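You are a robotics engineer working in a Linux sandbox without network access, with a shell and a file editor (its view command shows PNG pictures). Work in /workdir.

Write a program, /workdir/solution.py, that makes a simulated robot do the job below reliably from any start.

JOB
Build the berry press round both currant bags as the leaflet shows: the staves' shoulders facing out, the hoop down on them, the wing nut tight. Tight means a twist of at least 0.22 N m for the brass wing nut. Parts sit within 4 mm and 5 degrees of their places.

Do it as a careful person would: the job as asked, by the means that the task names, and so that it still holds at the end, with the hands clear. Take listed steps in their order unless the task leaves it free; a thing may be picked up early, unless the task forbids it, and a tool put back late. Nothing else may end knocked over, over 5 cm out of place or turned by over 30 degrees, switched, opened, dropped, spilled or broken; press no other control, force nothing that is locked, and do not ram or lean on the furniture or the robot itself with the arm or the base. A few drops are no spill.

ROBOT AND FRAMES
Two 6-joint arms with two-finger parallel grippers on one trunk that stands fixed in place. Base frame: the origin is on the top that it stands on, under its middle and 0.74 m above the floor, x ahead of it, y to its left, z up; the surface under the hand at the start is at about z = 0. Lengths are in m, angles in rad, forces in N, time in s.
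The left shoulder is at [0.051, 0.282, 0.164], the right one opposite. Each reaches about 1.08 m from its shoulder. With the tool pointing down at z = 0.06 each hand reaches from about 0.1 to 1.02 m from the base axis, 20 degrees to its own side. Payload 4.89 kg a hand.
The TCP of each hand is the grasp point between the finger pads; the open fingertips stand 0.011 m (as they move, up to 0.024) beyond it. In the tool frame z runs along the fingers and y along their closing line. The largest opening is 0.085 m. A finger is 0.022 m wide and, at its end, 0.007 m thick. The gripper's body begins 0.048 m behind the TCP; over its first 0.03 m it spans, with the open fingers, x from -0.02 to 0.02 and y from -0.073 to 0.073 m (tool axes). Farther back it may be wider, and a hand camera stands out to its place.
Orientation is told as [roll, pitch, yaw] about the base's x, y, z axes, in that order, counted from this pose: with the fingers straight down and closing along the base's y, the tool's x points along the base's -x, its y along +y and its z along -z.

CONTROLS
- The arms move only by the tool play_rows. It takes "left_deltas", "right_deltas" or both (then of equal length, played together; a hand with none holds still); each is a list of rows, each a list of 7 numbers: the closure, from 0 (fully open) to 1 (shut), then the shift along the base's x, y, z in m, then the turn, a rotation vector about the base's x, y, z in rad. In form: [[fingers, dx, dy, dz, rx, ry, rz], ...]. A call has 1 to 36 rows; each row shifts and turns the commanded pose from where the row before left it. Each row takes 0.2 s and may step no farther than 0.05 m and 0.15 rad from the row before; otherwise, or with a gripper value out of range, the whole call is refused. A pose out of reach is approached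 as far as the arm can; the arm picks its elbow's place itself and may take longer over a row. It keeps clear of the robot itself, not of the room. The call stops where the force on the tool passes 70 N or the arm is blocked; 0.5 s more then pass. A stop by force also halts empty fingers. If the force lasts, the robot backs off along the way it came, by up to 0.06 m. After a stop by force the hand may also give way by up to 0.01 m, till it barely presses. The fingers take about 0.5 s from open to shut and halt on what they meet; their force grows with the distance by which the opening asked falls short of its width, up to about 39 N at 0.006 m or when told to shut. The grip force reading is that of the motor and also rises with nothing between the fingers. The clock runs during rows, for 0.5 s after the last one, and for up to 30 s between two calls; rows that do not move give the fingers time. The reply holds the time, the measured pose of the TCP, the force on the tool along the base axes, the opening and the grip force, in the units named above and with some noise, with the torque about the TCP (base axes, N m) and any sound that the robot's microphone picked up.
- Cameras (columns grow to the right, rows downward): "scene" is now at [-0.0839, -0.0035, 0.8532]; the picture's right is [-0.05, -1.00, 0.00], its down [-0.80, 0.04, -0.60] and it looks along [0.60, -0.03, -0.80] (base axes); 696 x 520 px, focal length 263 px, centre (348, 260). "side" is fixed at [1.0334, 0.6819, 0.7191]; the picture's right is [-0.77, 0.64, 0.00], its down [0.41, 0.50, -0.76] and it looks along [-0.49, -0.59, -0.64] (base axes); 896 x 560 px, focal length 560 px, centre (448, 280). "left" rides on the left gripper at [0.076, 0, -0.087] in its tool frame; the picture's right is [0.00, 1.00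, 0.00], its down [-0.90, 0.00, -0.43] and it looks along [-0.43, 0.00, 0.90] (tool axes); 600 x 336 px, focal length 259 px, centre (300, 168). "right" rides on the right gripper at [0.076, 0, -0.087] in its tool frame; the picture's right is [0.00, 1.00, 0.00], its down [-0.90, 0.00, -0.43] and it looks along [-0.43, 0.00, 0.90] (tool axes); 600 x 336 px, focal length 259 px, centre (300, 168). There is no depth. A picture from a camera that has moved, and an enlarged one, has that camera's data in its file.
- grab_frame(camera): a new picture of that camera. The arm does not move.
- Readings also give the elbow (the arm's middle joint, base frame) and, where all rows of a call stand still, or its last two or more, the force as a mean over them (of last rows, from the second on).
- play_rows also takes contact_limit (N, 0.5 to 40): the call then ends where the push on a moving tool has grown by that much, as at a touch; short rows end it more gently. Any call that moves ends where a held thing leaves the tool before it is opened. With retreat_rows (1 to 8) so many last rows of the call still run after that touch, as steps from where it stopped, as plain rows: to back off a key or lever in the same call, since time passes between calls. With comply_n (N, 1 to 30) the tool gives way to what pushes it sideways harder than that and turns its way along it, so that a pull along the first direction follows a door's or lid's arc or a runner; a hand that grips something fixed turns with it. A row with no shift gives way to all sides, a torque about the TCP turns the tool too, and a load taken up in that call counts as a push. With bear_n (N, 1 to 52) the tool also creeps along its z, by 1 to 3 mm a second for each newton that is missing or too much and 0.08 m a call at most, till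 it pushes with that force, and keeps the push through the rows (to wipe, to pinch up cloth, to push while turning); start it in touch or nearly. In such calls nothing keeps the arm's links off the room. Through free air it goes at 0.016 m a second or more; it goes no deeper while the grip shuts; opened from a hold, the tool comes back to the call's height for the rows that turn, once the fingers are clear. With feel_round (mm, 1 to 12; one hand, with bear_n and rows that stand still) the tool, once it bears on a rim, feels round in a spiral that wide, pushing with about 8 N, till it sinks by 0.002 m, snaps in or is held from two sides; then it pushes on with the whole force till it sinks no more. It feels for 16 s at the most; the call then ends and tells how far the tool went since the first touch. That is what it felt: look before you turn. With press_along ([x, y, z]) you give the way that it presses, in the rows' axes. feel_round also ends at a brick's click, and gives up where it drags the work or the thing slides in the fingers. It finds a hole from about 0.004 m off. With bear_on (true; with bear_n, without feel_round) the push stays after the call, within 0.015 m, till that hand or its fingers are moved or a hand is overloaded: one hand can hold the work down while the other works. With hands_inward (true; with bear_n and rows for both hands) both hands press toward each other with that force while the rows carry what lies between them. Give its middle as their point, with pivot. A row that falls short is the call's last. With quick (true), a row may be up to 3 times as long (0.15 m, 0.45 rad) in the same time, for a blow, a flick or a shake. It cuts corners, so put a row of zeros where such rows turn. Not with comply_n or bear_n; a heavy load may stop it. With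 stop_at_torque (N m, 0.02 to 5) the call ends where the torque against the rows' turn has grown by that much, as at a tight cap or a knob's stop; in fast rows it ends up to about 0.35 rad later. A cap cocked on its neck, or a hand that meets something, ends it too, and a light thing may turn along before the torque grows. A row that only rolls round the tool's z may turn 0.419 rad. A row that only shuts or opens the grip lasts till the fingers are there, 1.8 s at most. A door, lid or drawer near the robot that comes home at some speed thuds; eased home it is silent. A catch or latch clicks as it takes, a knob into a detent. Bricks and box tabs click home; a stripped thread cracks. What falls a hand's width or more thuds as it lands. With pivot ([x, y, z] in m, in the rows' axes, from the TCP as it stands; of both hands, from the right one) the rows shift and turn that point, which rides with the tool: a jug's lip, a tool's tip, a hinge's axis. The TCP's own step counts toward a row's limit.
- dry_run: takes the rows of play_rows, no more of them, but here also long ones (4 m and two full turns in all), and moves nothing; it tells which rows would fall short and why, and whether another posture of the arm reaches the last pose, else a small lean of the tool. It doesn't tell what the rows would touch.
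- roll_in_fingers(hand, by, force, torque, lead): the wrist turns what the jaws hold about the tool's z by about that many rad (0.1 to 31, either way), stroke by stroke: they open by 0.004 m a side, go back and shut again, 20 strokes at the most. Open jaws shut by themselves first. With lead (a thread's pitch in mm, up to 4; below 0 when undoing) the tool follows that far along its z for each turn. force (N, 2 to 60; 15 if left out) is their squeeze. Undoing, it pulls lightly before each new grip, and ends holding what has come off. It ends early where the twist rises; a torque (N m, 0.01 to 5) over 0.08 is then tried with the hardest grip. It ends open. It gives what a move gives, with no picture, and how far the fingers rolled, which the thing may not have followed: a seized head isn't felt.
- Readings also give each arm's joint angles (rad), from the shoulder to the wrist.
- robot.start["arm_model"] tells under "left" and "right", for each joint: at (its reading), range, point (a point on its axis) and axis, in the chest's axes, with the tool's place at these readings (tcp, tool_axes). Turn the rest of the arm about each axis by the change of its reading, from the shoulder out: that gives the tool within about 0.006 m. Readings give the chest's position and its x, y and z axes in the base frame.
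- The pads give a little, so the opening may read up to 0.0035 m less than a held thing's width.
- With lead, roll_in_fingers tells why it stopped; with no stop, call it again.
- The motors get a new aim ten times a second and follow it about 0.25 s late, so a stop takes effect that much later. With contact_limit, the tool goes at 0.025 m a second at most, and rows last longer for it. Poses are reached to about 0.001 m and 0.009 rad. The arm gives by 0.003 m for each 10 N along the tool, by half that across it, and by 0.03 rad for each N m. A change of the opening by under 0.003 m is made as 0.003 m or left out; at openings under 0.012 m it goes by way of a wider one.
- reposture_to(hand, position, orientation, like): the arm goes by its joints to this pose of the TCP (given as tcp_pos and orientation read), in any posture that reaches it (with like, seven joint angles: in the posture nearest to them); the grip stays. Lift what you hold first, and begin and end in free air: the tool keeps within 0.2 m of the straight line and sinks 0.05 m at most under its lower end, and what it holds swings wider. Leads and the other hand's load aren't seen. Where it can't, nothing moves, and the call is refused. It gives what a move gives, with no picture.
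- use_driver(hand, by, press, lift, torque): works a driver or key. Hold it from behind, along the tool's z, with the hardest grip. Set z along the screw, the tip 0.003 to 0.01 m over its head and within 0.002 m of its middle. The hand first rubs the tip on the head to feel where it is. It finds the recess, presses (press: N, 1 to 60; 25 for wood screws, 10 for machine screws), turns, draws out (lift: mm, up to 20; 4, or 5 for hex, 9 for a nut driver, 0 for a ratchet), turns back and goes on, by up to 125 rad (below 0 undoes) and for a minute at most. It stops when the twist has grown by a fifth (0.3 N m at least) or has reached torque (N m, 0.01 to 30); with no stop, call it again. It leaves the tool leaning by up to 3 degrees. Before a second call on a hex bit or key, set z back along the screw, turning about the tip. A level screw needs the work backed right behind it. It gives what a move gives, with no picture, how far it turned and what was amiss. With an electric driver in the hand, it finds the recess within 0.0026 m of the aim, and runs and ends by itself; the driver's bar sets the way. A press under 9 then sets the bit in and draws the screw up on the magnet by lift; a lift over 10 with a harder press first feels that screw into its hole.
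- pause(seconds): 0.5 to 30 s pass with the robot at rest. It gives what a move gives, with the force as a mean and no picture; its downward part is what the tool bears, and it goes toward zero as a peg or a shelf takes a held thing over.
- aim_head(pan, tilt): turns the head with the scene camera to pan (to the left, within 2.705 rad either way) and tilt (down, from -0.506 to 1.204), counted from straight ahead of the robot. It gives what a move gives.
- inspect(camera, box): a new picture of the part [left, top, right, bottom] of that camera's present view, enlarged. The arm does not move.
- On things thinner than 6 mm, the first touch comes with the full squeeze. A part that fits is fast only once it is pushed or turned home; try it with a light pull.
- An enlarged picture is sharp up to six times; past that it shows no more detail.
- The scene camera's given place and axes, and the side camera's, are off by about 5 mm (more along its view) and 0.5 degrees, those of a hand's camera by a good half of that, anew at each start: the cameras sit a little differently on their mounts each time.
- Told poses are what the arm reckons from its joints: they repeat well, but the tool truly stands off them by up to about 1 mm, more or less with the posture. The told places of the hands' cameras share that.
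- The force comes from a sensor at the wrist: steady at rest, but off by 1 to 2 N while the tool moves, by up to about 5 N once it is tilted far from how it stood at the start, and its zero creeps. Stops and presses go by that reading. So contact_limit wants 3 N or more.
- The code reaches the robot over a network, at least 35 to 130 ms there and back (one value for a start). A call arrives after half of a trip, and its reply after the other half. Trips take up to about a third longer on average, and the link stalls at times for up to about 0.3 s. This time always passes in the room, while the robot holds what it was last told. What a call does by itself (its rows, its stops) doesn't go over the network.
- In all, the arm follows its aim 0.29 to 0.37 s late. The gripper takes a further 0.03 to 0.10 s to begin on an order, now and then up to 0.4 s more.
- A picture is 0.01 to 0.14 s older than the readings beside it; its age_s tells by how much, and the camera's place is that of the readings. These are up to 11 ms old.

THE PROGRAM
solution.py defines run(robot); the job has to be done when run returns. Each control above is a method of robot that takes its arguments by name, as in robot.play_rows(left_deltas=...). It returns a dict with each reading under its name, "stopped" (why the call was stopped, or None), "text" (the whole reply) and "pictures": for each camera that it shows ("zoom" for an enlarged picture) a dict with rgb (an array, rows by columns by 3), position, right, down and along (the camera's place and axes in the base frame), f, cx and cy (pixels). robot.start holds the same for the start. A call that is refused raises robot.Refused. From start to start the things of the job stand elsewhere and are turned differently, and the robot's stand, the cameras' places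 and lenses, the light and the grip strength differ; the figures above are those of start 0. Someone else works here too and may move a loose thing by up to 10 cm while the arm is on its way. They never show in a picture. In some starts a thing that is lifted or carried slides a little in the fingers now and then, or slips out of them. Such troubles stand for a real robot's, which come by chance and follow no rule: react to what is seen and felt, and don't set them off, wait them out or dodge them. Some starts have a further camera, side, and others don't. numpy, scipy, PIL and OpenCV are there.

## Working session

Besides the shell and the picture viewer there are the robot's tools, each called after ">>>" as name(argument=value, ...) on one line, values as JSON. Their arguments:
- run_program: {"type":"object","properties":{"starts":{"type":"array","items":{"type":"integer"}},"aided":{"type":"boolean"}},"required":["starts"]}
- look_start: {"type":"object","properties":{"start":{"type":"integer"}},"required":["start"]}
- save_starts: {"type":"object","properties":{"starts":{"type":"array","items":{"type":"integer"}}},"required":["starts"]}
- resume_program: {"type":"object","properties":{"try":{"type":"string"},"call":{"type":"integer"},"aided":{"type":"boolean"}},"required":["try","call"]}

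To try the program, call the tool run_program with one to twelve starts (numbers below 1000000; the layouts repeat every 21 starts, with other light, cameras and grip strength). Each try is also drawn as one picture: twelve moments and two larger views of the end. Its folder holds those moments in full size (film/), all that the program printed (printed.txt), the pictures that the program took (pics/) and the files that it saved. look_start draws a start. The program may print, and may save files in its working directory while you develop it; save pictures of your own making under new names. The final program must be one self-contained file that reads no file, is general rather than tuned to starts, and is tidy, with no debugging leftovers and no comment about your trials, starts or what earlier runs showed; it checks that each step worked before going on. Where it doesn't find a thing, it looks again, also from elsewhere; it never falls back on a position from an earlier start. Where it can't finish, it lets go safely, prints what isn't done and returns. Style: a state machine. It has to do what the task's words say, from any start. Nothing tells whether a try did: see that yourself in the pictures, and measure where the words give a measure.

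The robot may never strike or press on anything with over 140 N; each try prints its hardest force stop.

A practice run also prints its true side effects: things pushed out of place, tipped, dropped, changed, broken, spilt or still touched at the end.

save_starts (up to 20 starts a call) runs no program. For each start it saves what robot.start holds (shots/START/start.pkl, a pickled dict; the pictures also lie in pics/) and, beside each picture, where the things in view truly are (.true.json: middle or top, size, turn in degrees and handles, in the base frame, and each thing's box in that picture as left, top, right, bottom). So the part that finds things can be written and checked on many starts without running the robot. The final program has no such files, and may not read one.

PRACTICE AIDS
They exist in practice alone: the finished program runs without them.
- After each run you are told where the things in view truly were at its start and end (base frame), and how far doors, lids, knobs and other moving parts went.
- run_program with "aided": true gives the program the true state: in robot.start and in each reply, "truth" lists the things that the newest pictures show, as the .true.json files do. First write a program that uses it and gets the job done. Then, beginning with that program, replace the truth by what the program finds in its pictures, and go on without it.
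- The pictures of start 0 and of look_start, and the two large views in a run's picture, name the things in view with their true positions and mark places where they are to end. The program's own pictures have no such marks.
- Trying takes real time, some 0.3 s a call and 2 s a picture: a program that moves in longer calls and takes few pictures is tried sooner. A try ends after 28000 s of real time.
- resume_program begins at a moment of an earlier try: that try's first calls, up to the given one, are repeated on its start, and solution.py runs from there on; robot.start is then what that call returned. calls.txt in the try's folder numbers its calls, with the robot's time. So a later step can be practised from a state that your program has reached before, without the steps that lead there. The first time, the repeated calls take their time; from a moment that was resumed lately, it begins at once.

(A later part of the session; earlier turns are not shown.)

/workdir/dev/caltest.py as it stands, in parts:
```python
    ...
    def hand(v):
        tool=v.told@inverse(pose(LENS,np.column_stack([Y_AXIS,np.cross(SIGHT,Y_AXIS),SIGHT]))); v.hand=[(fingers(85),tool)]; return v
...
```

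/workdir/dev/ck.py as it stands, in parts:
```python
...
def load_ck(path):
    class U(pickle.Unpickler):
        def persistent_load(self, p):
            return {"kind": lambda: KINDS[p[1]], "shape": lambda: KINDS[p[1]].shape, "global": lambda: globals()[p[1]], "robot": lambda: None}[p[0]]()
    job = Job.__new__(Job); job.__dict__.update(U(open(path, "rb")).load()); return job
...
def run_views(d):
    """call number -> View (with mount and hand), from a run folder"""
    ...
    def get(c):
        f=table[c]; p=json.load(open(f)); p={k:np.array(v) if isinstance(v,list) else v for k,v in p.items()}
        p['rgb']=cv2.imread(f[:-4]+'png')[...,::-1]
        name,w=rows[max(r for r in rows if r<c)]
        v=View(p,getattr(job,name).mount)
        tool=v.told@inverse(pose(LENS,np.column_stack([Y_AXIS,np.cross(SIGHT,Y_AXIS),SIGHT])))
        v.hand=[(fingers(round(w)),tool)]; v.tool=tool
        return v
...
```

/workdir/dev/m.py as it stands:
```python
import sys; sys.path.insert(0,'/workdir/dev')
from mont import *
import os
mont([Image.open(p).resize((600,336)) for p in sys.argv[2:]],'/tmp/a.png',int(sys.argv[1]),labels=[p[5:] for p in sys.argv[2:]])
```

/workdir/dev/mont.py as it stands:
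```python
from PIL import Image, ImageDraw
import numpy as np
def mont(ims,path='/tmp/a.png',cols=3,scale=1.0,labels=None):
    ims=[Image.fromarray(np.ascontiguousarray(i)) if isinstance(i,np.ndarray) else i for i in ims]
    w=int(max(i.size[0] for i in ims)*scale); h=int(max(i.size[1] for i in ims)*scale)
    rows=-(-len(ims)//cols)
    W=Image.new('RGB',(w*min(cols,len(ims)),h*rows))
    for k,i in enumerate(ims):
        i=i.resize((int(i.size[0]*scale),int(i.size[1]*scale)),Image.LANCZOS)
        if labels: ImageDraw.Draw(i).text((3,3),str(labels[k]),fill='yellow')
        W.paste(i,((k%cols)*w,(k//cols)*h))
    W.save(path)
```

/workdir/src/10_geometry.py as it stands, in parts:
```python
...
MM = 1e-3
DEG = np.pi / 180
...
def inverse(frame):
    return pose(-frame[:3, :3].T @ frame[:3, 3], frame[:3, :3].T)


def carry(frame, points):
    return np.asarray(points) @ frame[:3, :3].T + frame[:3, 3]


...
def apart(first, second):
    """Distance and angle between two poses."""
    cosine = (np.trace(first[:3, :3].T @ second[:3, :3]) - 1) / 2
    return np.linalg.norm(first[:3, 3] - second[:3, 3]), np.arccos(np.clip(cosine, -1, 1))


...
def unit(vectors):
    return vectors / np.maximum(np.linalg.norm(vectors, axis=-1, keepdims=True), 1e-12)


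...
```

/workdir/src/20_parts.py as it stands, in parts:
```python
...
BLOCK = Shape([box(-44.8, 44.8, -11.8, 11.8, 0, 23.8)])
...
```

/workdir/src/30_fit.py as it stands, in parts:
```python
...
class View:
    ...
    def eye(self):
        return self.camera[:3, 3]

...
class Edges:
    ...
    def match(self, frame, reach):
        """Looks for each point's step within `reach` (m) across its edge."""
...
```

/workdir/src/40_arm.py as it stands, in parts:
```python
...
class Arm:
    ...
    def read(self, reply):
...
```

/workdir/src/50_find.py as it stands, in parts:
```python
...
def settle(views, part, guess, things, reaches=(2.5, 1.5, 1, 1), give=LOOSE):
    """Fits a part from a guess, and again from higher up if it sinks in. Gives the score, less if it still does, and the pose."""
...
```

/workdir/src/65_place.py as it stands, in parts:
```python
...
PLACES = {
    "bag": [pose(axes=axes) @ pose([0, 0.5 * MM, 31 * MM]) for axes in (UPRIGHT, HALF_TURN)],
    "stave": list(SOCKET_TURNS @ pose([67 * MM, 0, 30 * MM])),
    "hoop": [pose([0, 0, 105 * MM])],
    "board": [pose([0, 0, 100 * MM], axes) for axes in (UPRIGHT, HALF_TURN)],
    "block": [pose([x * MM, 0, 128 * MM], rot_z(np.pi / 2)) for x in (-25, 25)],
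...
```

```bash
cd /workdir && for d in runs/03[345]_start*; do echo "$d: $(grep -h '  final\|audit block' $d/log.txt | awk '{printf "%s%s:%s/%s ", substr($3,1,1), substr($4,1,3), $7, $8}')"; done; cat dev/misfits.py
```

```text
runs/033_start39: fhoo:0.866/0.804 fboa:2.26/0.444 fboa:1.17/0.649 fblo:1.02/0.508 fblo:3.01/0.777 fpla:0.697/0.566 
runs/033_start42: fhoo:0.792/0.265 fboa:1.57/0.392 fboa:1.33/0.679 fblo:1.7/0.897 fblo:1.37/0.849 fpla:0.809/0.868 
runs/033_start43: fhoo:0.6/0.324 fboa:0.571/0.473 fboa:0.928/1.2 fblo:1.28/0.24 fblo:1.9/0.432 fpla:0.984/0.678 
runs/033_start45: fhoo:0.718/1.07 fboa:0.91/0.283 fboa:0.669/0.283 fblo:2.08/3.31 fblo:1.67/0.499 fpla:1.39/0.546 
runs/033_start46: fhoo:0.858/0.847 fboa:1.96/0.59 fboa:0.607/0.321 fblo:1.14/0.483 fblo:1.27/0.703 fpla:0.998/0.28 
runs/033_start47: fhoo:1.34/0.361 fboa:1.02/0.649 fboa:0.681/0.418 fblo:3.49/0.201 fblo:2.52/0.977 fpla:0.666/0.376 
runs/033_start48: ablo:1.02/0.337 fhoo:1.07/0.463 fboa:1.05/0.127 fboa:0.845/0.311 fblo:0.8/0.602 fblo:0.518/0.86 fpla:0.78/0.606 
runs/034_start49: ablo:1.03/0.366 ablo:1.77/0.998 fhoo:0.719/0.418 fboa:1.33/1.13 fboa:1.15/0.371 fblo:1.02/0.607 fblo:1.65/0.946 fpla:1.01/0.239 
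runs/034_start50: ablo:0.989/0.76 ablo:0.988/0.724 fhoo:0.789/0.198 fboa:0.995/0.554 fboa:0.879/0.253 fblo:1.09/0.899 fblo:1.06/0.849 fpla:0.513/0.514 
runs/034_start51: ablo:0.887/0.451 ablo:1.58/0.18 fhoo:0.523/0.443 fboa:1.09/0.49 fboa:1.1/0.361 fblo:1.12/0.542 fblo:1.42/0.255 fpla:1.13/0.423 
runs/034_start52: ablo:0.552/0.166 ablo:0.546/0.297 fhoo:0.79/0.364 fboa:1.48/0.488 fboa:0.581/0.711 fblo:0.516/0.652 fblo:0.628/0.923 fpla:0.211/0.414 
runs/034_start53: ablo:2.34/0.597 ablo:2.79/0.201 fhoo:0.605/0.332 fboa:0.676/0.569 fboa:0.745/0.312 fblo:2.37/0.405 fblo:2.7/0.463 fpla:1.15/0.309 
runs/034_start54: ablo:0.262/0.216 ablo:0.694/0.197 fhoo:0.573/0.2 fboa:0.872/0.235 fboa:0.931/0.585 fblo:0.334/0.47 fblo:0.681/0.63 fpla:0.891/0.858 
runs/034_start55: ablo:1.19/0.635 ablo:1.52/0.343 ablo:0.151/0.218 fhoo:0.655/0.386 fboa:0.577/0.619 fboa:0.488/0.213 fblo:1.15/0.152 fblo:0.126/0.522 fpla:1.31/0.56 
runs/035_start57: ablo:0.821/0.0192 ablo:0.589/1.11 ablo:0.836/0.404 ablo:0.409/0.504 fhoo:1.07/0.747 fboa:1.01/0.739 fboa:1.02/0.44 fblo:0.87/0.88 fblo:0.576/0.986 fpla:0.838/0.821 
runs/035_start58: ablo:2.72/0.62 ablo:2.46/0.0432 ablo:2.22/0.421 ablo:1.58/0.366 ablo:2.09/0.332 ablo:1.71/0.357 fhoo:0.595/0.991 fboa:0.647/0.431 fboa:1.38/0.461 fblo:1.94/0.336 fblo:1.47/0.993 fpla:0.716/0.598 
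runs/035_start59: ablo:3.14/0.777 ablo:0.609/0.58 ablo:1.52/0.424 ablo:2.27/0.36 fhoo:1.27/0.284 fboa:1.07/0.104 fboa:1.62/0.57 fblo:1.63/0.472 fblo:2.2/0.684 fpla:1.2/0.678 
runs/035_start60: ablo:0.847/0.26 ablo:0.854/1.05 ablo:1.45/0.537 ablo:1.78/0.463 fhoo:0.65/0.486 fboa:0.682/0.708 fboa:1.05/0.369 fblo:1.46/0.973 fblo:1.75/0.563 fpla:0.671/0.611 
runs/035_start61: ablo:1.13/0.731 ablo:1.69/0.116 ablo:2.19/0.639 ablo:1.16/0.39 fhoo:0.596/0.653 fboa:1.18/1.09 fboa:1.83/0.435 fblo:1.9/1.08 fblo:0.999/0.947 fpla:0.363/0.502 
runs/035_start63: ablo:1.84/0.182 ablo:1.24/0.0617 ablo:1.07/0.644 ablo:0.57/0.458 fhoo:1.11/0.578 fboa:0.938/0.626 fboa:1.22/0.607 fblo:1.03/0.664 fblo:0.741/0.847 fpla:0.879/0.584 
runs/035_start64: ablo:0.596/0.371 ablo:0.197/0.689 ablo:2.82/0.645 ablo:3.04/0.668 fhoo:0.456/0.782 fboa:1.19/0.52 fboa:2.04/1.44 fblo:3.22/1.13 fblo:3.22/1.02 fpla:1.5/0.817 
import re,glob,sys,collections,numpy as np
C=collections.defaultdict(list)
for f in sorted(sum((glob.glob(f'/workdir/runs/{r}_start*/log.txt') for r in sys.argv[1:]),[])):
    kind=None; ph=''
    for l in open(f):
        m=re.search(r'== (\w+) (\w+)',l)
        if m: kind=m[1]; ph='pick'
        if 'lowered' in l: ph='put'
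        m=re.search(r'misfit (\S+) (\S+)',l)
        if m and ph=='put': C[kind].append((float(m[1]),float(m[2])))
        m=re.search(r'(review|final) (\w+) \d (\S+) (\S+) (\S+)',l)
        if m: C[m[1]+' '+m[2]].append((float(m[4]),float(m[5]),float(m[3])))
for k in sorted(C):
    a=np.array(C[k]); print(k,len(a),'mm',np.round(np.percentile(a[:,0],[50,75,90,97,100]),1),'deg',np.round(np.percentile(a[:,1],[50,75,90,97,100]),1),*(('score',np.round(np.percentile(a[:,2],[0,10,50]),2)) if a.shape[1]>2 else ()))
```

```bash
cd /workdir && cat > dev/blockerr.py <<'EOF'
exec(open('/workdir/dev/ck.py').read())
for d in sorted(sum((glob.glob(f'/workdir/runs/{r}_start*') for r in sys.argv[1:]),[])):
    L=open(d+'/log.txt').read().split('\n')
    cks=sorted(glob.glob(d+'/ck*.pkl'))
    nut=[c for c in cks if c.endswith('nut.pkl')]
    if not nut: continue
    job=load_ck(nut[0])
    # placements
    out=[]
    kind=None
    for i,l in enumerate(L):
        m=re.search(r'== (\w+) (\w+) (\w+)',l)
        if m: kind=m[1],m[2],m[3]; c0=int(l.split()[0])
        if kind and kind[0]=='block' and kind[1]!='None':
            if 'in hand' in l: hand=l.split('in hand')[1]
            if '  lowered' in l:
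                roll=re.search(r'roll (\S+)',L[i-1])[1]
                seen=next((x for x in L[i:i+14] if ' seen ' in x),'')
                mis=next((x for x in L[i:i+14] if ' misfit ' in x),'')
                ck=next((c for c in cks if int(os.path.basename(c)[2:6])>int(l.split()[0])),None)
                j=load_ck(ck); t=j.transfer; g=t.grasp.frame
                part=j.part; slot=t.slot
                place=j.base.frame@PLACES['block'][slot]
                tool=t.goal@inverse(t.grasp.frame@np.eye(4)) if False else t.goal@g
                def err(job):
                    p=job.built.get(('block',slot))
                    if p is None: return None
                    e=p.middle-carry(job.base.frame@PLACES['block'][slot],BLOCK.middle)
                    ax=unit(tool[:3,0]*[1,1,0]); ay=tool[:3,1]
                    return np.round([e@ax/MM,e@ay/MM,e[2]/MM],1)
                print(d[-7:],kind[2][0],'slot',slot,'roll',roll,'grasp x',round(g[0,3]/MM),'lean',round(np.arccos(-tool[2,2])/DEG),'camz',round(tool[2,0],2),'| hand',' '.join(hand.split()[2:5]),'| next ck',err(j),'| at nut',err(job))
EOF
python dev/blockerr.py 033 034 035
```

```text
start39 l slot 0 roll 0.591 grasp x -31 lean 0 camz 0.0 | hand [-0.357 -0.211 0.512] | next ck [0.1 0.4 0.1] | at nut [0.1 0.4 0.1]
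start39 l slot 1 roll -2.63 grasp x -31 lean 0 camz 0.0 | hand [-3.2 -0.8 2.5] | next ck [ 2.3 -0.1 -0.6] | at nut [ 2.3 -0.1 -0.6]
start42 l slot 0 roll -2.36 grasp x 28 lean 15 camz 0.26 | hand [-1.7 -0.7 -0.5] | next ck [-0.4  1.  -0.1] | at nut [-0.4  1.  -0.1]
start42 l slot 1 roll -2.47 grasp x 31 lean 0 camz 0.0 | hand [-0.7 -1 -0.8] | next ck [ 0.6  0.4 -0.2] | at nut [ 0.6  0.4 -0.2]
start43 l slot 0 roll -2.48 grasp x -31 lean 0 camz 0.0 | hand [-1.2 0.5 0.3] | next ck [ 0.3  0.2 -0.2] | at nut [ 0.3  0.2 -0.2]
start43 l slot 1 roll -2.55 grasp x -31 lean 0 camz 0.0 | hand [-0.5 0.5 0.9] | next ck [ 1.1 -0.2  0.1] | at nut [ 1.1 -0.2  0.1]
start45 l slot 0 roll -2.78 grasp x -30 lean 20 camz -0.34 | hand [0 2.6 -2.7] | next ck [-1.5 -2.3 -0.7] | at nut [-1.5 -2.3 -0.7]
start45 l slot 1 roll -2.74 grasp x -31 lean 0 camz 0.0 | hand [-0.1 1.4 0.3] | next ck [ 0.9 -0.2 -0.5] | at nut [ 0.9 -0.2 -0.5]
start46 l slot 0 roll -2.6 grasp x -31 lean 0 camz 0.0 | hand [-0.5 -2.1 0.9] | next ck [ 0.2 -0.1 -0.6] | at nut [ 0.2 -0.1 -0.6]
start46 l slot 1 roll 0.457 grasp x -31 lean 0 camz 0.0 | hand [0.9 1 0] | next ck [-0.4  1.2  0.3] | at nut [-0.4  1.2  0.3]
start47 l slot 0 roll -2.65 grasp x -31 lean 0 camz 0.0 | hand [-2 0.8 2.6] | next ck [ 1.8  0.1 -1.2] | at nut [ 1.8  0.1 -1.2]
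start47 l slot 1 roll -2.73 grasp x -31 lean 0 camz 0.0 | hand [-2.2 0.9 2.9] | next ck [2.3 0.  0.2] | at nut [2.3 0.  0.2]
start48 l slot 0 roll -2.32 grasp x 28 lean 15 camz 0.26 | hand [-0.6 1 -0.2] | next ck [-0.   0.9  0.1] | at nut [-0.   0.9  0.1]
start48 l slot 1 roll -2.55 grasp x -34 lean 10 camz -0.17 | hand [-0.7 1.1 -0.5] | next ck [-0.9 -0.2 -0.5] | at nut [-0.9 -0.2 -0.5]
start49 l slot 0 roll -2.57 grasp x 34 lean 10 camz 0.17 | hand [0.1 -0.5 1.6] | next ck [-0.3 -0.2  0.3] | at nut [-0.4 -0.4  0.9]
start49 l slot 1 roll -2.76 grasp x -31 lean 0 camz 0.0 | hand [-1.1 -0.8 0.9] | next ck [ 1.7 -0.3  0.6] | at nut [ 1.7 -0.3  0.6]
start50 l slot 0 roll -2.36 grasp x 28 lean 15 camz 0.26 | hand [-0.005 0.507 0.468] | next ck [-0.5 -0.3 -0. ] | at nut [-0.9 -0.4 -0. ]
start50 l slot 1 roll -2.56 grasp x -31 lean 0 camz 0.0 | hand [0.005 0.306 0.216] | next ck [ 0.8 -0.  -0.6] | at nut [ 0.8 -0.  -0.6]
start51 l slot 0 roll -2.51 grasp x -28 lean 15 camz -0.26 | hand [-0.396 -0.059 0.5] | next ck [ 0.1 -0.1 -0.4] | at nut [ 0.8  0.3 -0.2]
start51 l slot 1 roll -2.49 grasp x -31 lean 0 camz 0.0 | hand [-3.3 0.2 1.3] | next ck [ 1.5  0.6 -0. ] | at nut [ 1.5  0.6 -0. ]
start52 l slot 1 roll 0.603 grasp x 30 lean 20 camz 0.34 | hand [1.8 0.9 0.8] | next ck [0.1 0.  0.2] | at nut [-0.5 -0.3  0.1]
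start52 l slot 0 roll -2.43 grasp x -31 lean 0 camz 0.0 | hand [-1.1 -1 0.2] | next ck [-0.   0.5 -0.3] | at nut [-0.   0.5 -0.3]
start53 l slot 0 roll -2.5 grasp x -28 lean 15 camz -0.26 | hand [0.9 0.3 0.2] | next ck [ 1.1 -0.6  0.1] | at nut [ 2.3 -0.5  0.1]
start53 l slot 1 roll -2.49 grasp x -31 lean 0 camz 0.0 | hand [1.7 0.2 0.5] | next ck [2.8 0.  0.3] | at nut [2.8 0.  0.3]
start54 l slot 0 roll -2.5 grasp x 31 lean 0 camz 0.0 | hand [-1.3 -0.9 0.1] | next ck [0.7 0.6 0.2] | at nut [ 0.2 -0.1  0.1]
start54 l slot 1 roll 0.509 grasp x -31 lean 0 camz 0.0 | hand [-0 1.4 0.2] | next ck [-0.7 -0.1 -0. ] | at nut [-0.7 -0.1 -0. ]
start55 l slot 0 roll -2.61 grasp x -34 lean 10 camz 0.17 | hand [0.5 1.3 -0.7] | next ck [-0.4  0.9 -0.3] | at nut [-1.2  0.8  0.5]
start55 l slot 1 roll -2.73 grasp x 30 lean 10 camz 0.17 | hand [2.5 2 0.6] | next ck [-0.1  0.1 -0.1] | at nut [-0.1  0.1 -0.1]
start57 l slot 0 roll -2.5 grasp x -31 lean 0 camz 0.0 | hand [-0.5 -1 0.7] | next ck [ 0.1 -0.4 -0.4] | at nut [ 0.8 -0.2 -0.2]
start57 l slot 1 roll -2.46 grasp x 30 lean 10 camz 0.17 | hand [-0.786 -0.768 0.249] | next ck [0.2 0.4 0.1] | at nut [0.2 0.4 0.1]
start58 l slot 0 roll -2.43 grasp x -31 lean 0 camz 0.0 | hand [1.1 0.7 0.7] | next ck [ 1.   0.1 -1. ] | at nut [ 2.1 -0.2  0.1]
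start58 l slot 1 roll -2.5 grasp x -31 lean 0 camz 0.0 | hand [-0.476 0.177 0.184] | next ck [ 1.6  0.2 -0. ] | at nut [ 1.6 -0.5  0. ]
start59 l slot 0 roll -2.72 grasp x -31 lean 0 camz 0.0 | hand [1 -0.6 1] | next ck [ 0.2 -0.4  0.1] | at nut [ 1.2 -0.8  0.4]
start59 l slot 1 roll -2.81 grasp x -31 lean 0 camz 0.0 | hand [-0.3 -0.5 1.4] | next ck [ 2.1 -0.5  0.7] | at nut [ 2.1 -0.5  0.7]
start60 l slot 0 roll -2.54 grasp x -31 lean 0 camz 0.0 | hand [-0.5 -1.6 0.9] | next ck [-0.4  0.6 -0.5] | at nut [ 0.7  1.3 -0.2]
start60 l slot 1 roll -2.64 grasp x -31 lean 0 camz 0.0 | hand [-1.6 -1.7 0.1] | next ck [1.8 0.1 0.1] | at nut [1.8 0.1 0.1]
start61 l slot 0 roll -2.52 grasp x 31 lean 0 camz 0.0 | hand [-1.5 1.4 1.4] | next ck [ 0.6 -0.  -1.3] | at nut [ 1.8  0.5 -1.2]
start61 l slot 1 roll -2.67 grasp x -31 lean 0 camz 0.0 | hand [-0.8 0.8 0.8] | next ck [0.9 0.7 0.1] | at nut [0.9 0.7 0.1]
start63 l slot 0 roll -2.47 grasp x -31 lean 0 camz 0.0 | hand [-0.642 0.172 0.331] | next ck [ 0.3  0.1 -0. ] | at nut [ 1.   0.5 -0.1]
start63 l slot 1 roll -2.54 grasp x -31 lean 0 camz 0.0 | hand [0.244 0.105 -0.158] | next ck [ 0.4  0.4 -0.2] | at nut [ 0.4  0.4 -0.2]
start64 l slot 0 roll -2.49 grasp x -31 lean 0 camz 0.0 | hand [1.3 0.7 1.2] | next ck [ 1.2 -0.9  0.1] | at nut [ 2.1 -1.8  0.8]
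start64 l slot 1 roll -2.56 grasp x -31 lean 0 camz 0.0 | hand [1.5 0.8 0.4] | next ck None | at nut [ 1.6 -1.4  0.7]
```

```bash
cd /workdir && cat > dev/stale.py <<'EOF'
exec(open('/workdir/dev/ck.py').read())
import collections
for d in sys.argv[1:]:
    L=open(d+'/log.txt').read().split('\n'); get=run_views(d); kind=None
    for i,l in enumerate(L):
        m=re.search(r'== (\w+) (\w+) (\w+)',l)
        if m: kind=m[1]
        if 'in hand' in l:
            c=int(l.split()[0]); prev=next(x for x in L[i::-1] if ' at [' in x)
            at=np.array(re.search(r'at \[([^\]]*)\]',prev)[1].split(),float)
            v=get(c); dlt=v.tool[:3,3]/MM-at
            print(d[-7:],kind,'settle(tool axes)',np.round(dlt@v.tool[:3,:3],1),'hand',' '.join(l.split('in hand')[1].split()[2:5]))
EOF
python dev/stale.py runs/035_start64 runs/035_start60 runs/034_start54; ls runs/035_start64/pics | sed -n 10,14p; cat runs/035_start64/pics/$(ls runs/035_start64/pics | grep json | sed -n 40p)
```

```text
start64 bag settle(tool axes) [ 0.7 -0.2 -0.5] hand [1.4 -1.4 0.3]
start64 stave settle(tool axes) [ 0.  -0.6 -0.3] hand [-1.3 -0.6 1.6]
start64 bag settle(tool axes) [ 0.5  0.  -0.3] hand [-0.079 0.53 0.709]
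start64 stave settle(tool axes) [-0.1 -0.1 -0.3] hand [-0.257 -0.306 0.592]
start64 stave settle(tool axes) [ 0.2 -0.4 -0.9] hand [-0.081 0.108 -0.011]
start64 stave settle(tool axes) [ 0.  -0.1 -0.7] hand [-0.023 0.386 0.686]
start64 stave settle(tool axes) [ 0.1 -0.3 -0.7] hand [-0.206 0.172 0.381]
start64 stave settle(tool axes) [ 0.1  0.  -0.7] hand [1.9 1.1 2.8]
start64 stave settle(tool axes) [ 0.1 -0.1 -0.4] hand [3.2 0.5 10.8]
start64 stave settle(tool axes) [ 0.2 -0.1 -0.5] hand [0.482 0.042 0.496]
start64 stave settle(tool axes) [-0.1 -0.3 -0.5] hand [-0.388 0.213 0.638]
start64 stave settle(tool axes) [-0.2 -0.5 -0.3] hand [-0.442 0.3 0.384]
start64 stave settle(tool axes) [-0.3 -0.4 -0.3] hand [-1 -0.4 1.1]
start64 stave settle(tool axes) [-0.1 -0.4 -0.8] hand [1.1 0 4.9]
start64 hoop settle(tool axes) [1.5 1.  0. ] hand [1.1 0.6 1]
start64 board settle(tool axes) [1.4 1.4 0.3] hand [0.2 2.3 1.2]
start64 board settle(tool axes) [ 1.1 -0.6 -0.9] hand [1.8 1 0.7]
start64 board settle(tool axes) [-1.   0.4 -0.3] hand [-1.6 0.9 -0.1]
start64 board settle(tool axes) [ 0.4 -1.6  0.3] hand [0.571 0.081 0.72]
start64 board settle(tool axes) [-1.3  0.1  0.3] hand [-1.6 1.7 -0.1]
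start64 board settle(tool axes) [ 1.1 -0.6 -0.9] hand [1.6 0.8 0.6]
start64 board settle(tool axes) [-1.2  0.6  0. ] hand [-1.8 1.3 0.2]
start64 board settle(tool axes) [ 1.2 -0.6 -1. ] hand [1 0.9 -0]
start64 board settle(tool axes) [-1.2  0.9 -0.5] hand [-2.1 1.5 -0.3]
start64 board settle(tool axes) [ 1.2 -0.8 -0.8] hand [0.7 1 0.1]
start64 board settle(tool axes) [ 0.4 -0.5 -0.4] hand [-0 -0.8 -0.3]
start64 board settle(tool axes) [ 1.  -0.  -0.5] hand [-0.086 0.688 0.09]
start64 block settle(tool axes) [ 1.7 -1.  -0.3] hand [1.3 0.7 1.2]
start64 block settle(tool axes) [ 1.9 -0.8 -0.3] hand [1.5 0.8 0.4]
start64 plate settle(tool axes) [ 0.3 -0.2 -0.7] hand [-0.203 0.487 0.11]
start64 nut settle(tool axes) [ 0.8 -1.5 -0.4] hand [-0.553 0.256 0.027]
start64 nut settle(tool axes) [ 0.2 -1.6 -0.5] hand [-0.73 -0.091 0.099]
start60 bag settle(tool axes) [ 0.6  0.3 -0.7] hand [0.8 -0.2 0.8]
start60 bag settle(tool axes) [-0.1  0.3 -0.4] hand [-4.1 -1.8 -0.2]
start60 stave settle(tool axes) [ 0.2 -0.  -0.6] hand [-0.172 0.042 0.003]
start60 stave settle(tool axes) [-0.1 -0.1 -0.3] hand [-0.518 -0.27 0.413]
start60 stave settle(tool axes) [-0.2  0.1 -0.5] hand [-0.276 -0.548 0.032]
start60 stave settle(tool axes) [-0.1 -0.  -0.5] hand [0.104 -0.044 -0.219]
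start60 stave settle(tool axes) [-0.   0.3 -0.5] hand [0.166 -0.023 0.15]
start60 stave settle(tool axes) [ 0.1 -0.1 -0.7] hand [-0.322 0.135 0.639]
start60 stave settle(tool axes) [ 0.3 -0.2 -0.4] hand [-0.123 -0.221 -0.1]
start60 stave settle(tool axes) [ 0.2 -0.  -0.5] hand [-0.581 0.464 0.008]
start60 stave settle(tool axes) [ 0.1  0.3 -0.6] hand [-0.458 0.508 0.06]
start60 stave settle(tool axes) [ 0.3  0.6 -0.6] hand [0.528 0.024 0.049]
start60 stave settle(tool axes) [-0.4  0.1 -0.6] hand [-1.6 0.6 -0.1]
start60 hoop settle(tool axes) [1.5 0.1 0.3] hand [-0.007 -0.565 0.672]
start60 board settle(tool axes) [ 1.7 -0.   0.4] hand [-0.059 -0.331 -0.442]
start60 board settle(tool axes) [-0.5  0.3 -0.6] hand [-2 0.1 -0.1]
start60 block settle(tool axes) [ 0.7 -1.2 -0.4] hand [-0.5 -1.6 0.9]
start60 block settle(tool axes) [ 0.3 -1.1 -0.1] hand [-1.6 -1.7 0.1]
start60 plate settle(tool axes) [ 0.5 -0.1 -0.4] hand [-0.073 -0.302 0.339]
start60 nut settle(tool axes) [-0.8 -0.7 -0.3] hand [-1.5 -1 -1]
start54 bag settle(tool axes) [ 0.5 -0.2 -0.9] hand [0.3 1.1 0.3]
start54 bag settle(tool axes) [ 0.4 -0.1 -0.7] hand [-1.2 0.6 -0]
start54 stave settle(tool axes) [ 0.   0.3 -0.3] hand [0.3 0.9 0.7]
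start54 stave settle(tool axes) [ 0.  -0.2 -0.8] hand [-0.104 0.582 0.16]
start54 stave settle(tool axes) [ 0.2 -0.1 -0.5] hand [0.189 0.511 0.092]
start54 stave settle(tool axes) [-0.4  0.  -0.6] hand [-0.1 0.9 0.5]
start54 stave settle(tool axes) [ 0.3  0.2 -0.6] hand [-0.235 0.541 0.512]
start54 stave settle(tool axes) [ 0.5 -0.2 -0.4] hand [1 0.5 -0.1]
start54 stave settle(tool axes) [-0.1 -0.2 -0.4] hand [-0.119 0.5 0.141]
start54 stave settle(tool axes) [-0.1 -0.  -0.4] hand [-0.521 0.343 0.65]
start54 stave settle(tool axes) [ 0.4  0.5 -0.3] hand [0.6 0.9 0.3]
start54 stave settle(tool axes) [-0.5 -0.1 -0.1] hand [-1.4 0.5 1.4]
start54 stave settle(tool axes) [-0.1  0.4 -0.3] hand [0.244 0.703 0.421]
start54 stave settle(tool axes) [ 0.3  0.1 -0.6] hand [0.3 1 -0.1]
start54 stave settle(tool axes) [-0.3  0.   0. ] hand [0.9 1 2.2]
start54 stave settle(tool axes) [ 0.  -0.1 -0.5] hand [-0.465 -0.163 0.396]
start54 hoop settle(tool axes) [ 1.7 -1.  -0.1] hand [-0.531 -0.337 -0.285]
start54 board settle(tool axes) [ 1.5 -0.7  0.1] hand [2.8 -0 1]
start54 board settle(tool axes) [-1.   1.  -0.1] hand [-2.5 1.3 -0.1]
start54 block settle(tool axes) [-0.8 -1.5 -0.2] hand [-1.3 -0.9 0.1]
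start54 block settle(tool axes) [ 1.2  1.2 -0.2] hand [-0 1.4 0.2]
start54 plate settle(tool axes) [ 0.  -0.1 -0.7] hand [-0.237 0.424 -0.18]
start54 nut settle(tool axes) [-1.1  0.1 -0.3] hand [-0.497 0.62 -0.097]
003_scene.png
018_scene.json
018_scene.png
023_zoom.json
023_zoom.png
{"position": [0.3018, 0.3309, 0.5009], "right": [0.0062, 0.9998, -0.0161], "down": [0.905, 0.0012, 0.4253], "along": [0.4253, -0.0171, -0.9048], "f": 622.4, "cx": 0.0, "cy": 67.2, "age_s": 0.031}
```

```bash
cd /workdir && cat > dev/stale2.py <<'EOF'
exec(open('/workdir/dev/ck.py').read())
d=sys.argv[1]
L=open(d+'/log.txt').read().split('\n'); get=run_views(d)
rows={}
for l in L:
    m=re.match(r'\s*(\d+)\s+\d+     (left|right) (\d+) (\{.*\}) at \[([^\]]*)\] roll (\S+)',l)
    if m: rows[int(m[1])]=(m[2],int(m[3]),np.array(m[5].split(),float),float(m[6]),m[4])
T={int(l.split()[0]):l for l in open(d+'/calls.txt') if l.split()[0].isdigit()}
for c in sorted(rows):
    if not int(sys.argv[2])<=c<=int(sys.argv[3]): continue
    if c+1 in rows: continue
    out=[]; k=c+1; prev=None
    while k not in rows and k<c+4:
        try: v=get(k)
        except Exception: break
        if v.rgb.shape[0]>500: break
        p=v.tool[:3,3]/MM+0.5*v.tool[:3,2]
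        if prev is None: out.append(f"{np.round(p-rows[c][2],1)}")
        else: out.append(f"{np.round((v.tool-prev)[:3,3]/MM,1)} {apart(v.tool,prev)[1]/DEG:.2f}")
        prev=v.tool; k+=1
    print(c,rows[c][0],rows[c][1],rows[c][4][:12],' | '.join(out))
EOF
python dev/stale2.py runs/035_start64 60 135; python dev/stale2.py runs/035_start64 840 900; sed -n 855,862p runs/035_start64/calls.txt | cut -c1-200; sed -n '/^def route/,/^$/p' src/45_room.py
```

```text
60 left 10 {} [ 0.7  0.4 -0.2] | [ 0. -0.  0.] 0.01 | [-0.  -0.  -0.1] 0.01
65 left 7 {} [0.7 1.  0.1] | [ 0. -0.  0.] 0.01 | [0. 0. 0.] 0.00
70 left 7 {} [ 0.4  0.6 -0. ] | [ 0.  0. -0.] 0.00 | [ 0.  0. -0.] 0.00
75 left 11 {} [0.7 1.  0.2] | [-0.   0.1 -0. ] 0.00 | [ 0.  -0.   0.1] 0.00
80 left 9 {} [0.3 1.  0.1]
82 left 7 {} [0.8 0.5 0.1]
84 left 17 {} [ 1.4  1.  -0.2]
86 left 12 {} [ 1.7  1.5 -0.1]
88 left 34 {} [1.1 0.3 0.1]
90 left 20 {} [0.2 0.7 0.4]
94 right 31 {} [ 0.8 -0.1  0.3]
97 right 4 {'contact_li [ 0.4 -0.3  0.2]
104 right 15 {} [-0.2  0.7  0.2] | [-0.  0.  0.] 0.00
111 right 7 {'contact_li [0.1 0.6 0.5]
114 right 5 {} [0.1 0.6 0.3] | [ 0.  0. -0.] 0.01
118 right 25 {} [ 0.1 -0.3 -0.4]
121 right 5 {'contact_li [ 0.2 -0.3  0.1]
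127 right 20 {} [ 0.1 -0.6 -0.2]
133 right 7 {'contact_li [-0.  -0.6  0.1]
841 right 17 {} [-0.1 -0.8  0.2]
845 left 24 {} [ 1.1  0.1 -0.1]
848 left 4 {'contact_li [0.9 0.3 0.2]
855 left 7 {} [ 1.8  0.9 -0.2] | [-0. -0. -0.] 0.00
862 left 6 {'contact_li [ 1.7  0.9 -0.2]
865 left 8 {} [ 1.4  1.  -0.1] | [0. 0. 0.] 0.00
870 left 1 {} [1.2 0.8 0.1]
873 left 4 {'contact_li [ 0.7  0.8 -0. ]
879 left 33 {} [ 2.   0.8 -0.2] | [-0.1 -0.  -0. ] 0.01
886 left 7 {'contact_li [1.6 0.8 0. ]
889 left 11 {} [ 1.5  0.9 -0.1] | [0. 0. 0.] 0.00
893 left 3 {} [0.4 0.7 0.1]
895 left 8 {} [ 0.8  0.5 -0.4]
897 left 17 {} [ 1.3  1.4 -0.2]
900 left 17 {} [ 1.8  1.1 -0.2]
855 1588.9 s play_rows
856 1588.9 s inspect
857 1589.6 s inspect
858 1591.3 s play_rows
859 1595.4 s play_rows
860 1597.9 s play_rows
861 1599.4 s play_rows
862 1601.2 s play_rows
def route(arm, ground, start, end, points):
    """Row by row from start to end: straight if that is clear, else up, across and down. None if no way is."""
    def at_least(frame, level):
        return shifted(frame, UP * max(level - frame[2, 3], 0))
```

```bash
cd /workdir && ls runs/034_start53/*.jpg | tail -22 | tr '\n' ' '; python dev/m.py 3 runs/035_start64/o0856_held.jpg runs/035_start64/o0857_base.jpg runs/035_start64/o0867_put.jpg runs/035_start64/o0880_held.jpg runs/035_start64/o0891_put.jpg runs/035_start64/o0898_review.jpg
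```

```text
runs/034_start53/o0486_approach.jpg runs/034_start53/o0492_held.jpg runs/034_start53/o0493_base.jpg runs/034_start53/o0502_base.jpg runs/034_start53/o0503_put.jpg runs/034_start53/o0510_review.jpg runs/034_start53/o0517_approach.jpg runs/034_start53/o0523_held.jpg runs/034_start53/o0524_base.jpg runs/034_start53/o0534_base.jpg runs/034_start53/o0535_put.jpg runs/034_start53/o0542_approach.jpg runs/034_start53/o0548_held.jpg runs/034_start53/o0549_base.jpg runs/034_start53/o0558_nut.jpg runs/034_start53/o0566_nut.jpg runs/034_start53/o0574_nut.jpg runs/034_start53/o0582_nut.jpg runs/034_start53/o0590_nut.jpg runs/034_start53/o0598_nut.jpg runs/034_start53/o0606_nut.jpg runs/034_start53/o0621_final.jpg 
```

View /tmp/a.png

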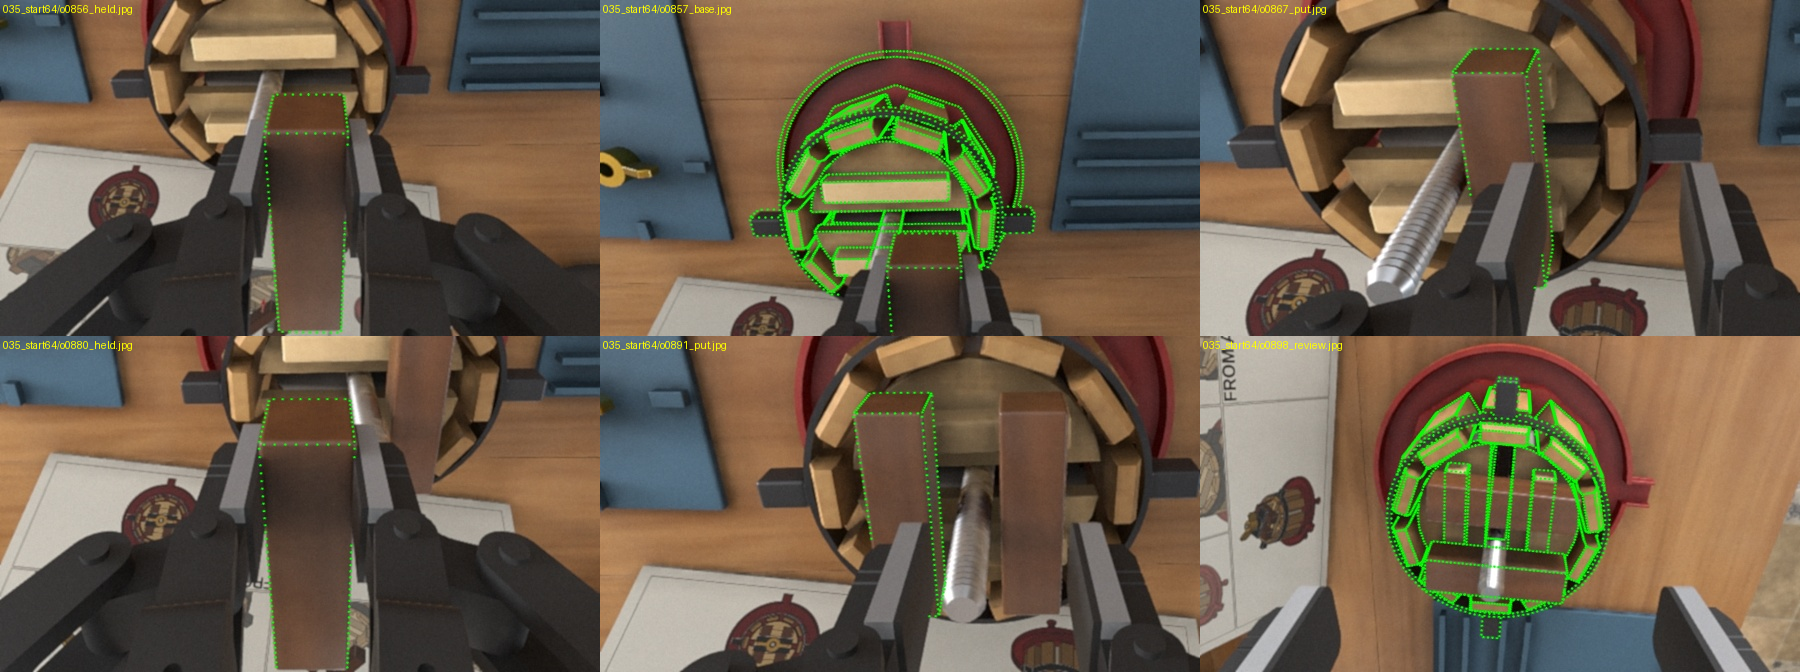

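```bash
cd /workdir && sed -i "s/'grasp x',round(g\[0,3\]\/MM)/'cam',('in ' if g[:2,0]@g[:2,3]<0 else 'out')/" dev/blockerr.py && python dev/blockerr.py 030 033 034 035 | sort -k7,7 -s | cut -c1-150
```

```text
start30 l slot 0 roll -2.51 cam out lean 15 camz -0.26 | hand [-1 0.7 -0.7] | next ck [ 0.2 -0.7 -0.3] | at nut [ 0.2 -0.7 -0.3]
start30 l slot 1 roll 0.6 cam in  lean 10 camz 0.17 | hand [0.133 -0.494 0.162] | next ck [0.3 0.5 0.4] | at nut [0.3 0.5 0.4]
start31 l slot 1 roll 0.785 cam out lean 0 camz 0.0 | hand [-0.633 0.623 0.673] | next ck [-1.3 -0.   0. ] | at nut [-1.3 -0.   0. ]
start31 l slot 0 roll -2.45 cam in  lean 0 camz 0.0 | hand [1.5 -0.9 1] | next ck [-0.5  0.2 -0.3] | at nut [-0.5  0.2 -0.3]
start32 l slot 0 roll -2.5 cam out lean 15 camz -0.26 | hand [-3.6 -0.7 1.7] | next ck [0.7 0.4 0.1] | at nut [0.7 0.4 0.1]
start32 l slot 1 roll -2.5 cam out lean 0 camz 0.0 | hand [-2.8 -0.4 2.1] | next ck [ 1.5  0.2 -0.2] | at nut [ 1.5  0.2 -0.2]
start36 l slot 0 roll -2.38 cam in  lean 15 camz 0.26 | hand [0.5 1.1 0.9] | next ck [ 0.3  0.  -0.1] | at nut [ 0.3  0.  -0.1]
start36 l slot 1 roll -2.46 cam in  lean 15 camz 0.26 | hand [-1.9 1.9 0.2] | next ck [ 0.9 -0.2  0.3] | at nut [ 0.9 -0.2  0.3]
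start37 l slot 0 roll 0.841 cam out lean 10 camz -0.17 | hand [-0.9 0.7 0.4] | next ck [0.8 0.6 0.1] | at nut [0.8 0.6 0.1]
start37 l slot 1 roll -2.56 cam out lean 15 camz -0.26 | hand [-0.4 -1.3 0.8] | next ck [ 0.7  1.2 -0.7] | at nut [ 0.7  1.2 -0.7]
start38 l slot 0 roll -2.76 cam out lean 15 camz -0.26 | hand [-1.3 -1.2 0.3] | next ck [-0.2  0.4 -0.4] | at nut [-0.2  0.4 -0.4]
start38 l slot 1 roll -2.85 cam out lean 15 camz -0.26 | hand [-2.1 -1.3 0.4] | next ck [ 1.4 -0.7  0.1] | at nut [ 1.4 -0.7  0.1]
start39 l slot 0 roll 0.591 cam in  lean 0 camz 0.0 | hand [-0.357 -0.211 0.512] | next ck [0.1 0.4 0.1] | at nut [0.1 0.4 0.1]
start39 l slot 1 roll -2.63 cam out lean 0 camz 0.0 | hand [-3.2 -0.8 2.5] | next ck [ 2.3 -0.1 -0.6] | at nut [ 2.3 -0.1 -0.6]
start42 l slot 0 roll -2.36 cam in  lean 15 camz 0.26 | hand [-1.7 -0.7 -0.5] | next ck [-0.4  1.  -0.1] | at nut [-0.4  1.  -0.1]
start42 l slot 1 roll -2.47 cam in  lean 0 camz 0.0 | hand [-0.7 -1 -0.8] | next ck [ 0.6  0.4 -0.2] | at nut [ 0.6  0.4 -0.2]
start43 l slot 0 roll -2.48 cam out lean 0 camz 0.0 | hand [-1.2 0.5 0.3] | next ck [ 0.3  0.2 -0.2] | at nut [ 0.3  0.2 -0.2]
start43 l slot 1 roll -2.55 cam out lean 0 camz 0.0 | hand [-0.5 0.5 0.9] | next ck [ 1.1 -0.2  0.1] | at nut [ 1.1 -0.2  0.1]
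start45 l slot 0 roll -2.78 cam out lean 20 camz -0.34 | hand [0 2.6 -2.7] | next ck [-1.5 -2.3 -0.7] | at nut [-1.5 -2.3 -0.7]
start45 l slot 1 roll -2.74 cam out lean 0 camz 0.0 | hand [-0.1 1.4 0.3] | next ck [ 0.9 -0.2 -0.5] | at nut [ 0.9 -0.2 -0.5]
start46 l slot 0 roll -2.6 cam out lean 0 camz 0.0 | hand [-0.5 -2.1 0.9] | next ck [ 0.2 -0.1 -0.6] | at nut [ 0.2 -0.1 -0.6]
start46 l slot 1 roll 0.457 cam in  lean 0 camz 0.0 | hand [0.9 1 0] | next ck [-0.4  1.2  0.3] | at nut [-0.4  1.2  0.3]
start47 l slot 0 roll -2.65 cam out lean 0 camz 0.0 | hand [-2 0.8 2.6] | next ck [ 1.8  0.1 -1.2] | at nut [ 1.8  0.1 -1.2]
start47 l slot 1 roll -2.73 cam out lean 0 camz 0.0 | hand [-2.2 0.9 2.9] | next ck [2.3 0.  0.2] | at nut [2.3 0.  0.2]
start48 l slot 0 roll -2.32 cam in  lean 15 camz 0.26 | hand [-0.6 1 -0.2] | next ck [-0.   0.9  0.1] | at nut [-0.   0.9  0.1]
start48 l slot 1 roll -2.55 cam out lean 10 camz -0.17 | hand [-0.7 1.1 -0.5] | next ck [-0.9 -0.2 -0.5] | at nut [-0.9 -0.2 -0.5]
start49 l slot 0 roll -2.57 cam in  lean 10 camz 0.17 | hand [0.1 -0.5 1.6] | next ck [-0.3 -0.2  0.3] | at nut [-0.4 -0.4  0.9]
start49 l slot 1 roll -2.76 cam out lean 0 camz 0.0 | hand [-1.1 -0.8 0.9] | next ck [ 1.7 -0.3  0.6] | at nut [ 1.7 -0.3  0.6]
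start50 l slot 0 roll -2.36 cam in  lean 15 camz 0.26 | hand [-0.005 0.507 0.468] | next ck [-0.5 -0.3 -0. ] | at nut [-0.9 -0.4 -0. ]
start50 l slot 1 roll -2.56 cam out lean 0 camz 0.0 | hand [0.005 0.306 0.216] | next ck [ 0.8 -0.  -0.6] | at nut [ 0.8 -0.  -0.6]
start51 l slot 0 roll -2.51 cam out lean 15 camz -0.26 | hand [-0.396 -0.059 0.5] | next ck [ 0.1 -0.1 -0.4] | at nut [ 0.8  0.3 -0.2]
start51 l slot 1 roll -2.49 cam out lean 0 camz 0.0 | hand [-3.3 0.2 1.3] | next ck [ 1.5  0.6 -0. ] | at nut [ 1.5  0.6 -0. ]
start52 l slot 1 roll 0.603 cam in  lean 20 camz 0.34 | hand [1.8 0.9 0.8] | next ck [0.1 0.  0.2] | at nut [-0.5 -0.3  0.1]
start52 l slot 0 roll -2.43 cam in  lean 0 camz 0.0 | hand [-1.1 -1 0.2] | next ck [-0.   0.5 -0.3] | at nut [-0.   0.5 -0.3]
start53 l slot 0 roll -2.5 cam out lean 15 camz -0.26 | hand [0.9 0.3 0.2] | next ck [ 1.1 -0.6  0.1] | at nut [ 2.3 -0.5  0.1]
start53 l slot 1 roll -2.49 cam out lean 0 camz 0.0 | hand [1.7 0.2 0.5] | next ck [2.8 0.  0.3] | at nut [2.8 0.  0.3]
start54 l slot 0 roll -2.5 cam in  lean 0 camz 0.0 | hand [-1.3 -0.9 0.1] | next ck [0.7 0.6 0.2] | at nut [ 0.2 -0.1  0.1]
start54 l slot 1 roll 0.509 cam in  lean 0 camz 0.0 | hand [-0 1.4 0.2] | next ck [-0.7 -0.1 -0. ] | at nut [-0.7 -0.1 -0. ]
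start55 l slot 0 roll -2.61 cam in  lean 10 camz 0.17 | hand [0.5 1.3 -0.7] | next ck [-0.4  0.9 -0.3] | at nut [-1.2  0.8  0.5]
start55 l slot 1 roll -2.73 cam in  lean 10 camz 0.17 | hand [2.5 2 0.6] | next ck [-0.1  0.1 -0.1] | at nut [-0.1  0.1 -0.1]
start57 l slot 0 roll -2.5 cam out lean 0 camz 0.0 | hand [-0.5 -1 0.7] | next ck [ 0.1 -0.4 -0.4] | at nut [ 0.8 -0.2 -0.2]
start57 l slot 1 roll -2.46 cam in  lean 10 camz 0.17 | hand [-0.786 -0.768 0.249] | next ck [0.2 0.4 0.1] | at nut [0.2 0.4 0.1]
start58 l slot 0 roll -2.43 cam out lean 0 camz 0.0 | hand [1.1 0.7 0.7] | next ck [ 1.   0.1 -1. ] | at nut [ 2.1 -0.2  0.1]
start58 l slot 1 roll -2.5 cam out lean 0 camz 0.0 | hand [-0.476 0.177 0.184] | next ck [ 1.6  0.2 -0. ] | at nut [ 1.6 -0.5  0. ]
start59 l slot 0 roll -2.72 cam out lean 0 camz 0.0 | hand [1 -0.6 1] | next ck [ 0.2 -0.4  0.1] | at nut [ 1.2 -0.8  0.4]
start59 l slot 1 roll -2.81 cam out lean 0 camz 0.0 | hand [-0.3 -0.5 1.4] | next ck [ 2.1 -0.5  0.7] | at nut [ 2.1 -0.5  0.7]
start60 l slot 0 roll -2.54 cam out lean 0 camz 0.0 | hand [-0.5 -1.6 0.9] | next ck [-0.4  0.6 -0.5] | at nut [ 0.7  1.3 -0.2]
start60 l slot 1 roll -2.64 cam out lean 0 camz 0.0 | hand [-1.6 -1.7 0.1] | next ck [1.8 0.1 0.1] | at nut [1.8 0.1 0.1]
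start61 l slot 0 roll -2.52 cam in  lean 0 camz 0.0 | hand [-1.5 1.4 1.4] | next ck [ 0.6 -0.  -1.3] | at nut [ 1.8  0.5 -1.2]
start61 l slot 1 roll -2.67 cam out lean 0 camz 0.0 | hand [-0.8 0.8 0.8] | next ck [0.9 0.7 0.1] | at nut [0.9 0.7 0.1]
start63 l slot 0 roll -2.47 cam out lean 0 camz 0.0 | hand [-0.642 0.172 0.331] | next ck [ 0.3  0.1 -0. ] | at nut [ 1.   0.5 -0.1]
start63 l slot 1 roll -2.54 cam out lean 0 camz 0.0 | hand [0.244 0.105 -0.158] | next ck [ 0.4  0.4 -0.2] | at nut [ 0.4  0.4 -0.2]
start64 l slot 0 roll -2.49 cam out lean 0 camz 0.0 | hand [1.3 0.7 1.2] | next ck [ 1.2 -0.9  0.1] | at nut [ 2.1 -1.8  0.8]
start64 l slot 1 roll -2.56 cam out lean 0 camz 0.0 | hand [1.5 0.8 0.4] | next ck None | at nut [ 1.6 -1.4  0.7]
```

```bash
cd /workdir && python - <<'EOF'
import re,glob
for f in sorted(glob.glob('/workdir/runs/03[0345]_start*/log.txt')):
    L=open(f).read().split('\n'); ph=''; last=''
    for i,l in enumerate(L):
        m=re.search(r'== (\w+) (\w+)',l)
        if m: ph='pick'; head=l; before=last
        if 'gripped' in l: ph='put'
        if 'misfit' in l or ('audit' in l and 'True' in l and (float(l.split()[6])>2.9 or float(l.split()[7])>3.3)) or '!!' in l:
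            if ph=='pick' and 'misfit' in l: print(f[14:26],head[11:60],'| before:',before[11:80],'| now',l[11:], '| next', next(x for x in L[i+1:] if ' at [' not in x)[11:40])
            last=l
EOF
```

```text
030_start31/ == nut None right [0.467 -0.121 0.195] merit 1.14 | before: !! Setback the nut is not where it was | now   misfit 9.4 63.1 | next   gripped 0.8 20.6 [0.1 -0.1 
030_start31/ == nut None right [0.467 -0.121 0.195] merit 1.14 | before: !! Setback the nut did not come up | now   misfit 9.94 64.2 | next   gripped 0.4 20.7 [0.5 2.2 1
030_start31/ == nut None right [0.468 -0.121 0.196] merit 1.14 | before: !! Setback the nut did not come up | now   misfit 9.72 63.2 | next   gripped 0.4 20.7 [0.2 1.6 1
030_start31/ == nut None right [0.467 -0.121 0.195] merit 1.14 | before: !! Setback the nut did not come up | now   misfit 9.61 62.8 | next   gripped 0.8 20.8 [1.5 1.3 1
030_start31/ == nut None right [0.467 -0.121 0.196] merit 1.14 | before: !! Setback the nut did not come up | now   misfit 9.91 62.8 | next   gripped 0.8 20.9 [-0.2 -0.1
030_start31/ == nut None right [0.467 -0.121 0.196] merit 1.14 | before: !! Setback the nut did not come up | now   misfit 9.8 63.2 | next   gripped 0.8 20.5 [-0.8 0.7 
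030_start31/ == nut None right [0.467 -0.121 0.196] merit 1.14 | before: !! Setback the nut did not come up | now   misfit 9.61 62.6 | next   gripped 0.8 20.8 [-0.4 1.7 
034_start49/ == bag 0 right [0.427 0.091 0.065] merit 0.169 3  | before:   misfit 1.63 2.54 | now   misfit 1.71 2.74 | next   gripped 0.4 36.4 [1.4 -0.1 
034_start52/ == bag 0 right [0.498 -0.124 0.065] merit 0.201 3 | before:   misfit 1.63 3.3 | now   misfit 0.995 3.62 | next   gripped -0.3 22.9 [-1.2 -0.
034_start54/ == stave 1 right [0.423 0.055 0.079] merit 0.556  | before: !! Setback the stave does not lie as it seemed | now   misfit 1.3 0.767 | next checkpoint  10
034_start54/ == stave 0 right [0.463 0.069 0.079] merit 0.675  | before: !! Setback the stave is not where it was | now   misfit 1.47 0.638 | next checkpoint  11
034_start55/ == bag 0 right [0.43 0.102 0.066] merit 0.831 16  | before:   misfit 2.45 0.243 | now   misfit 2.37 0.416 | next checkpoint  1
035_start64/ == block 1 left [0.446 -0.031 0.14] merit 0.571 1 | before:   audit block 1 0.695 3.04 0.668 True | now   misfit 2.26 0.839 | next checkpoint  17
```

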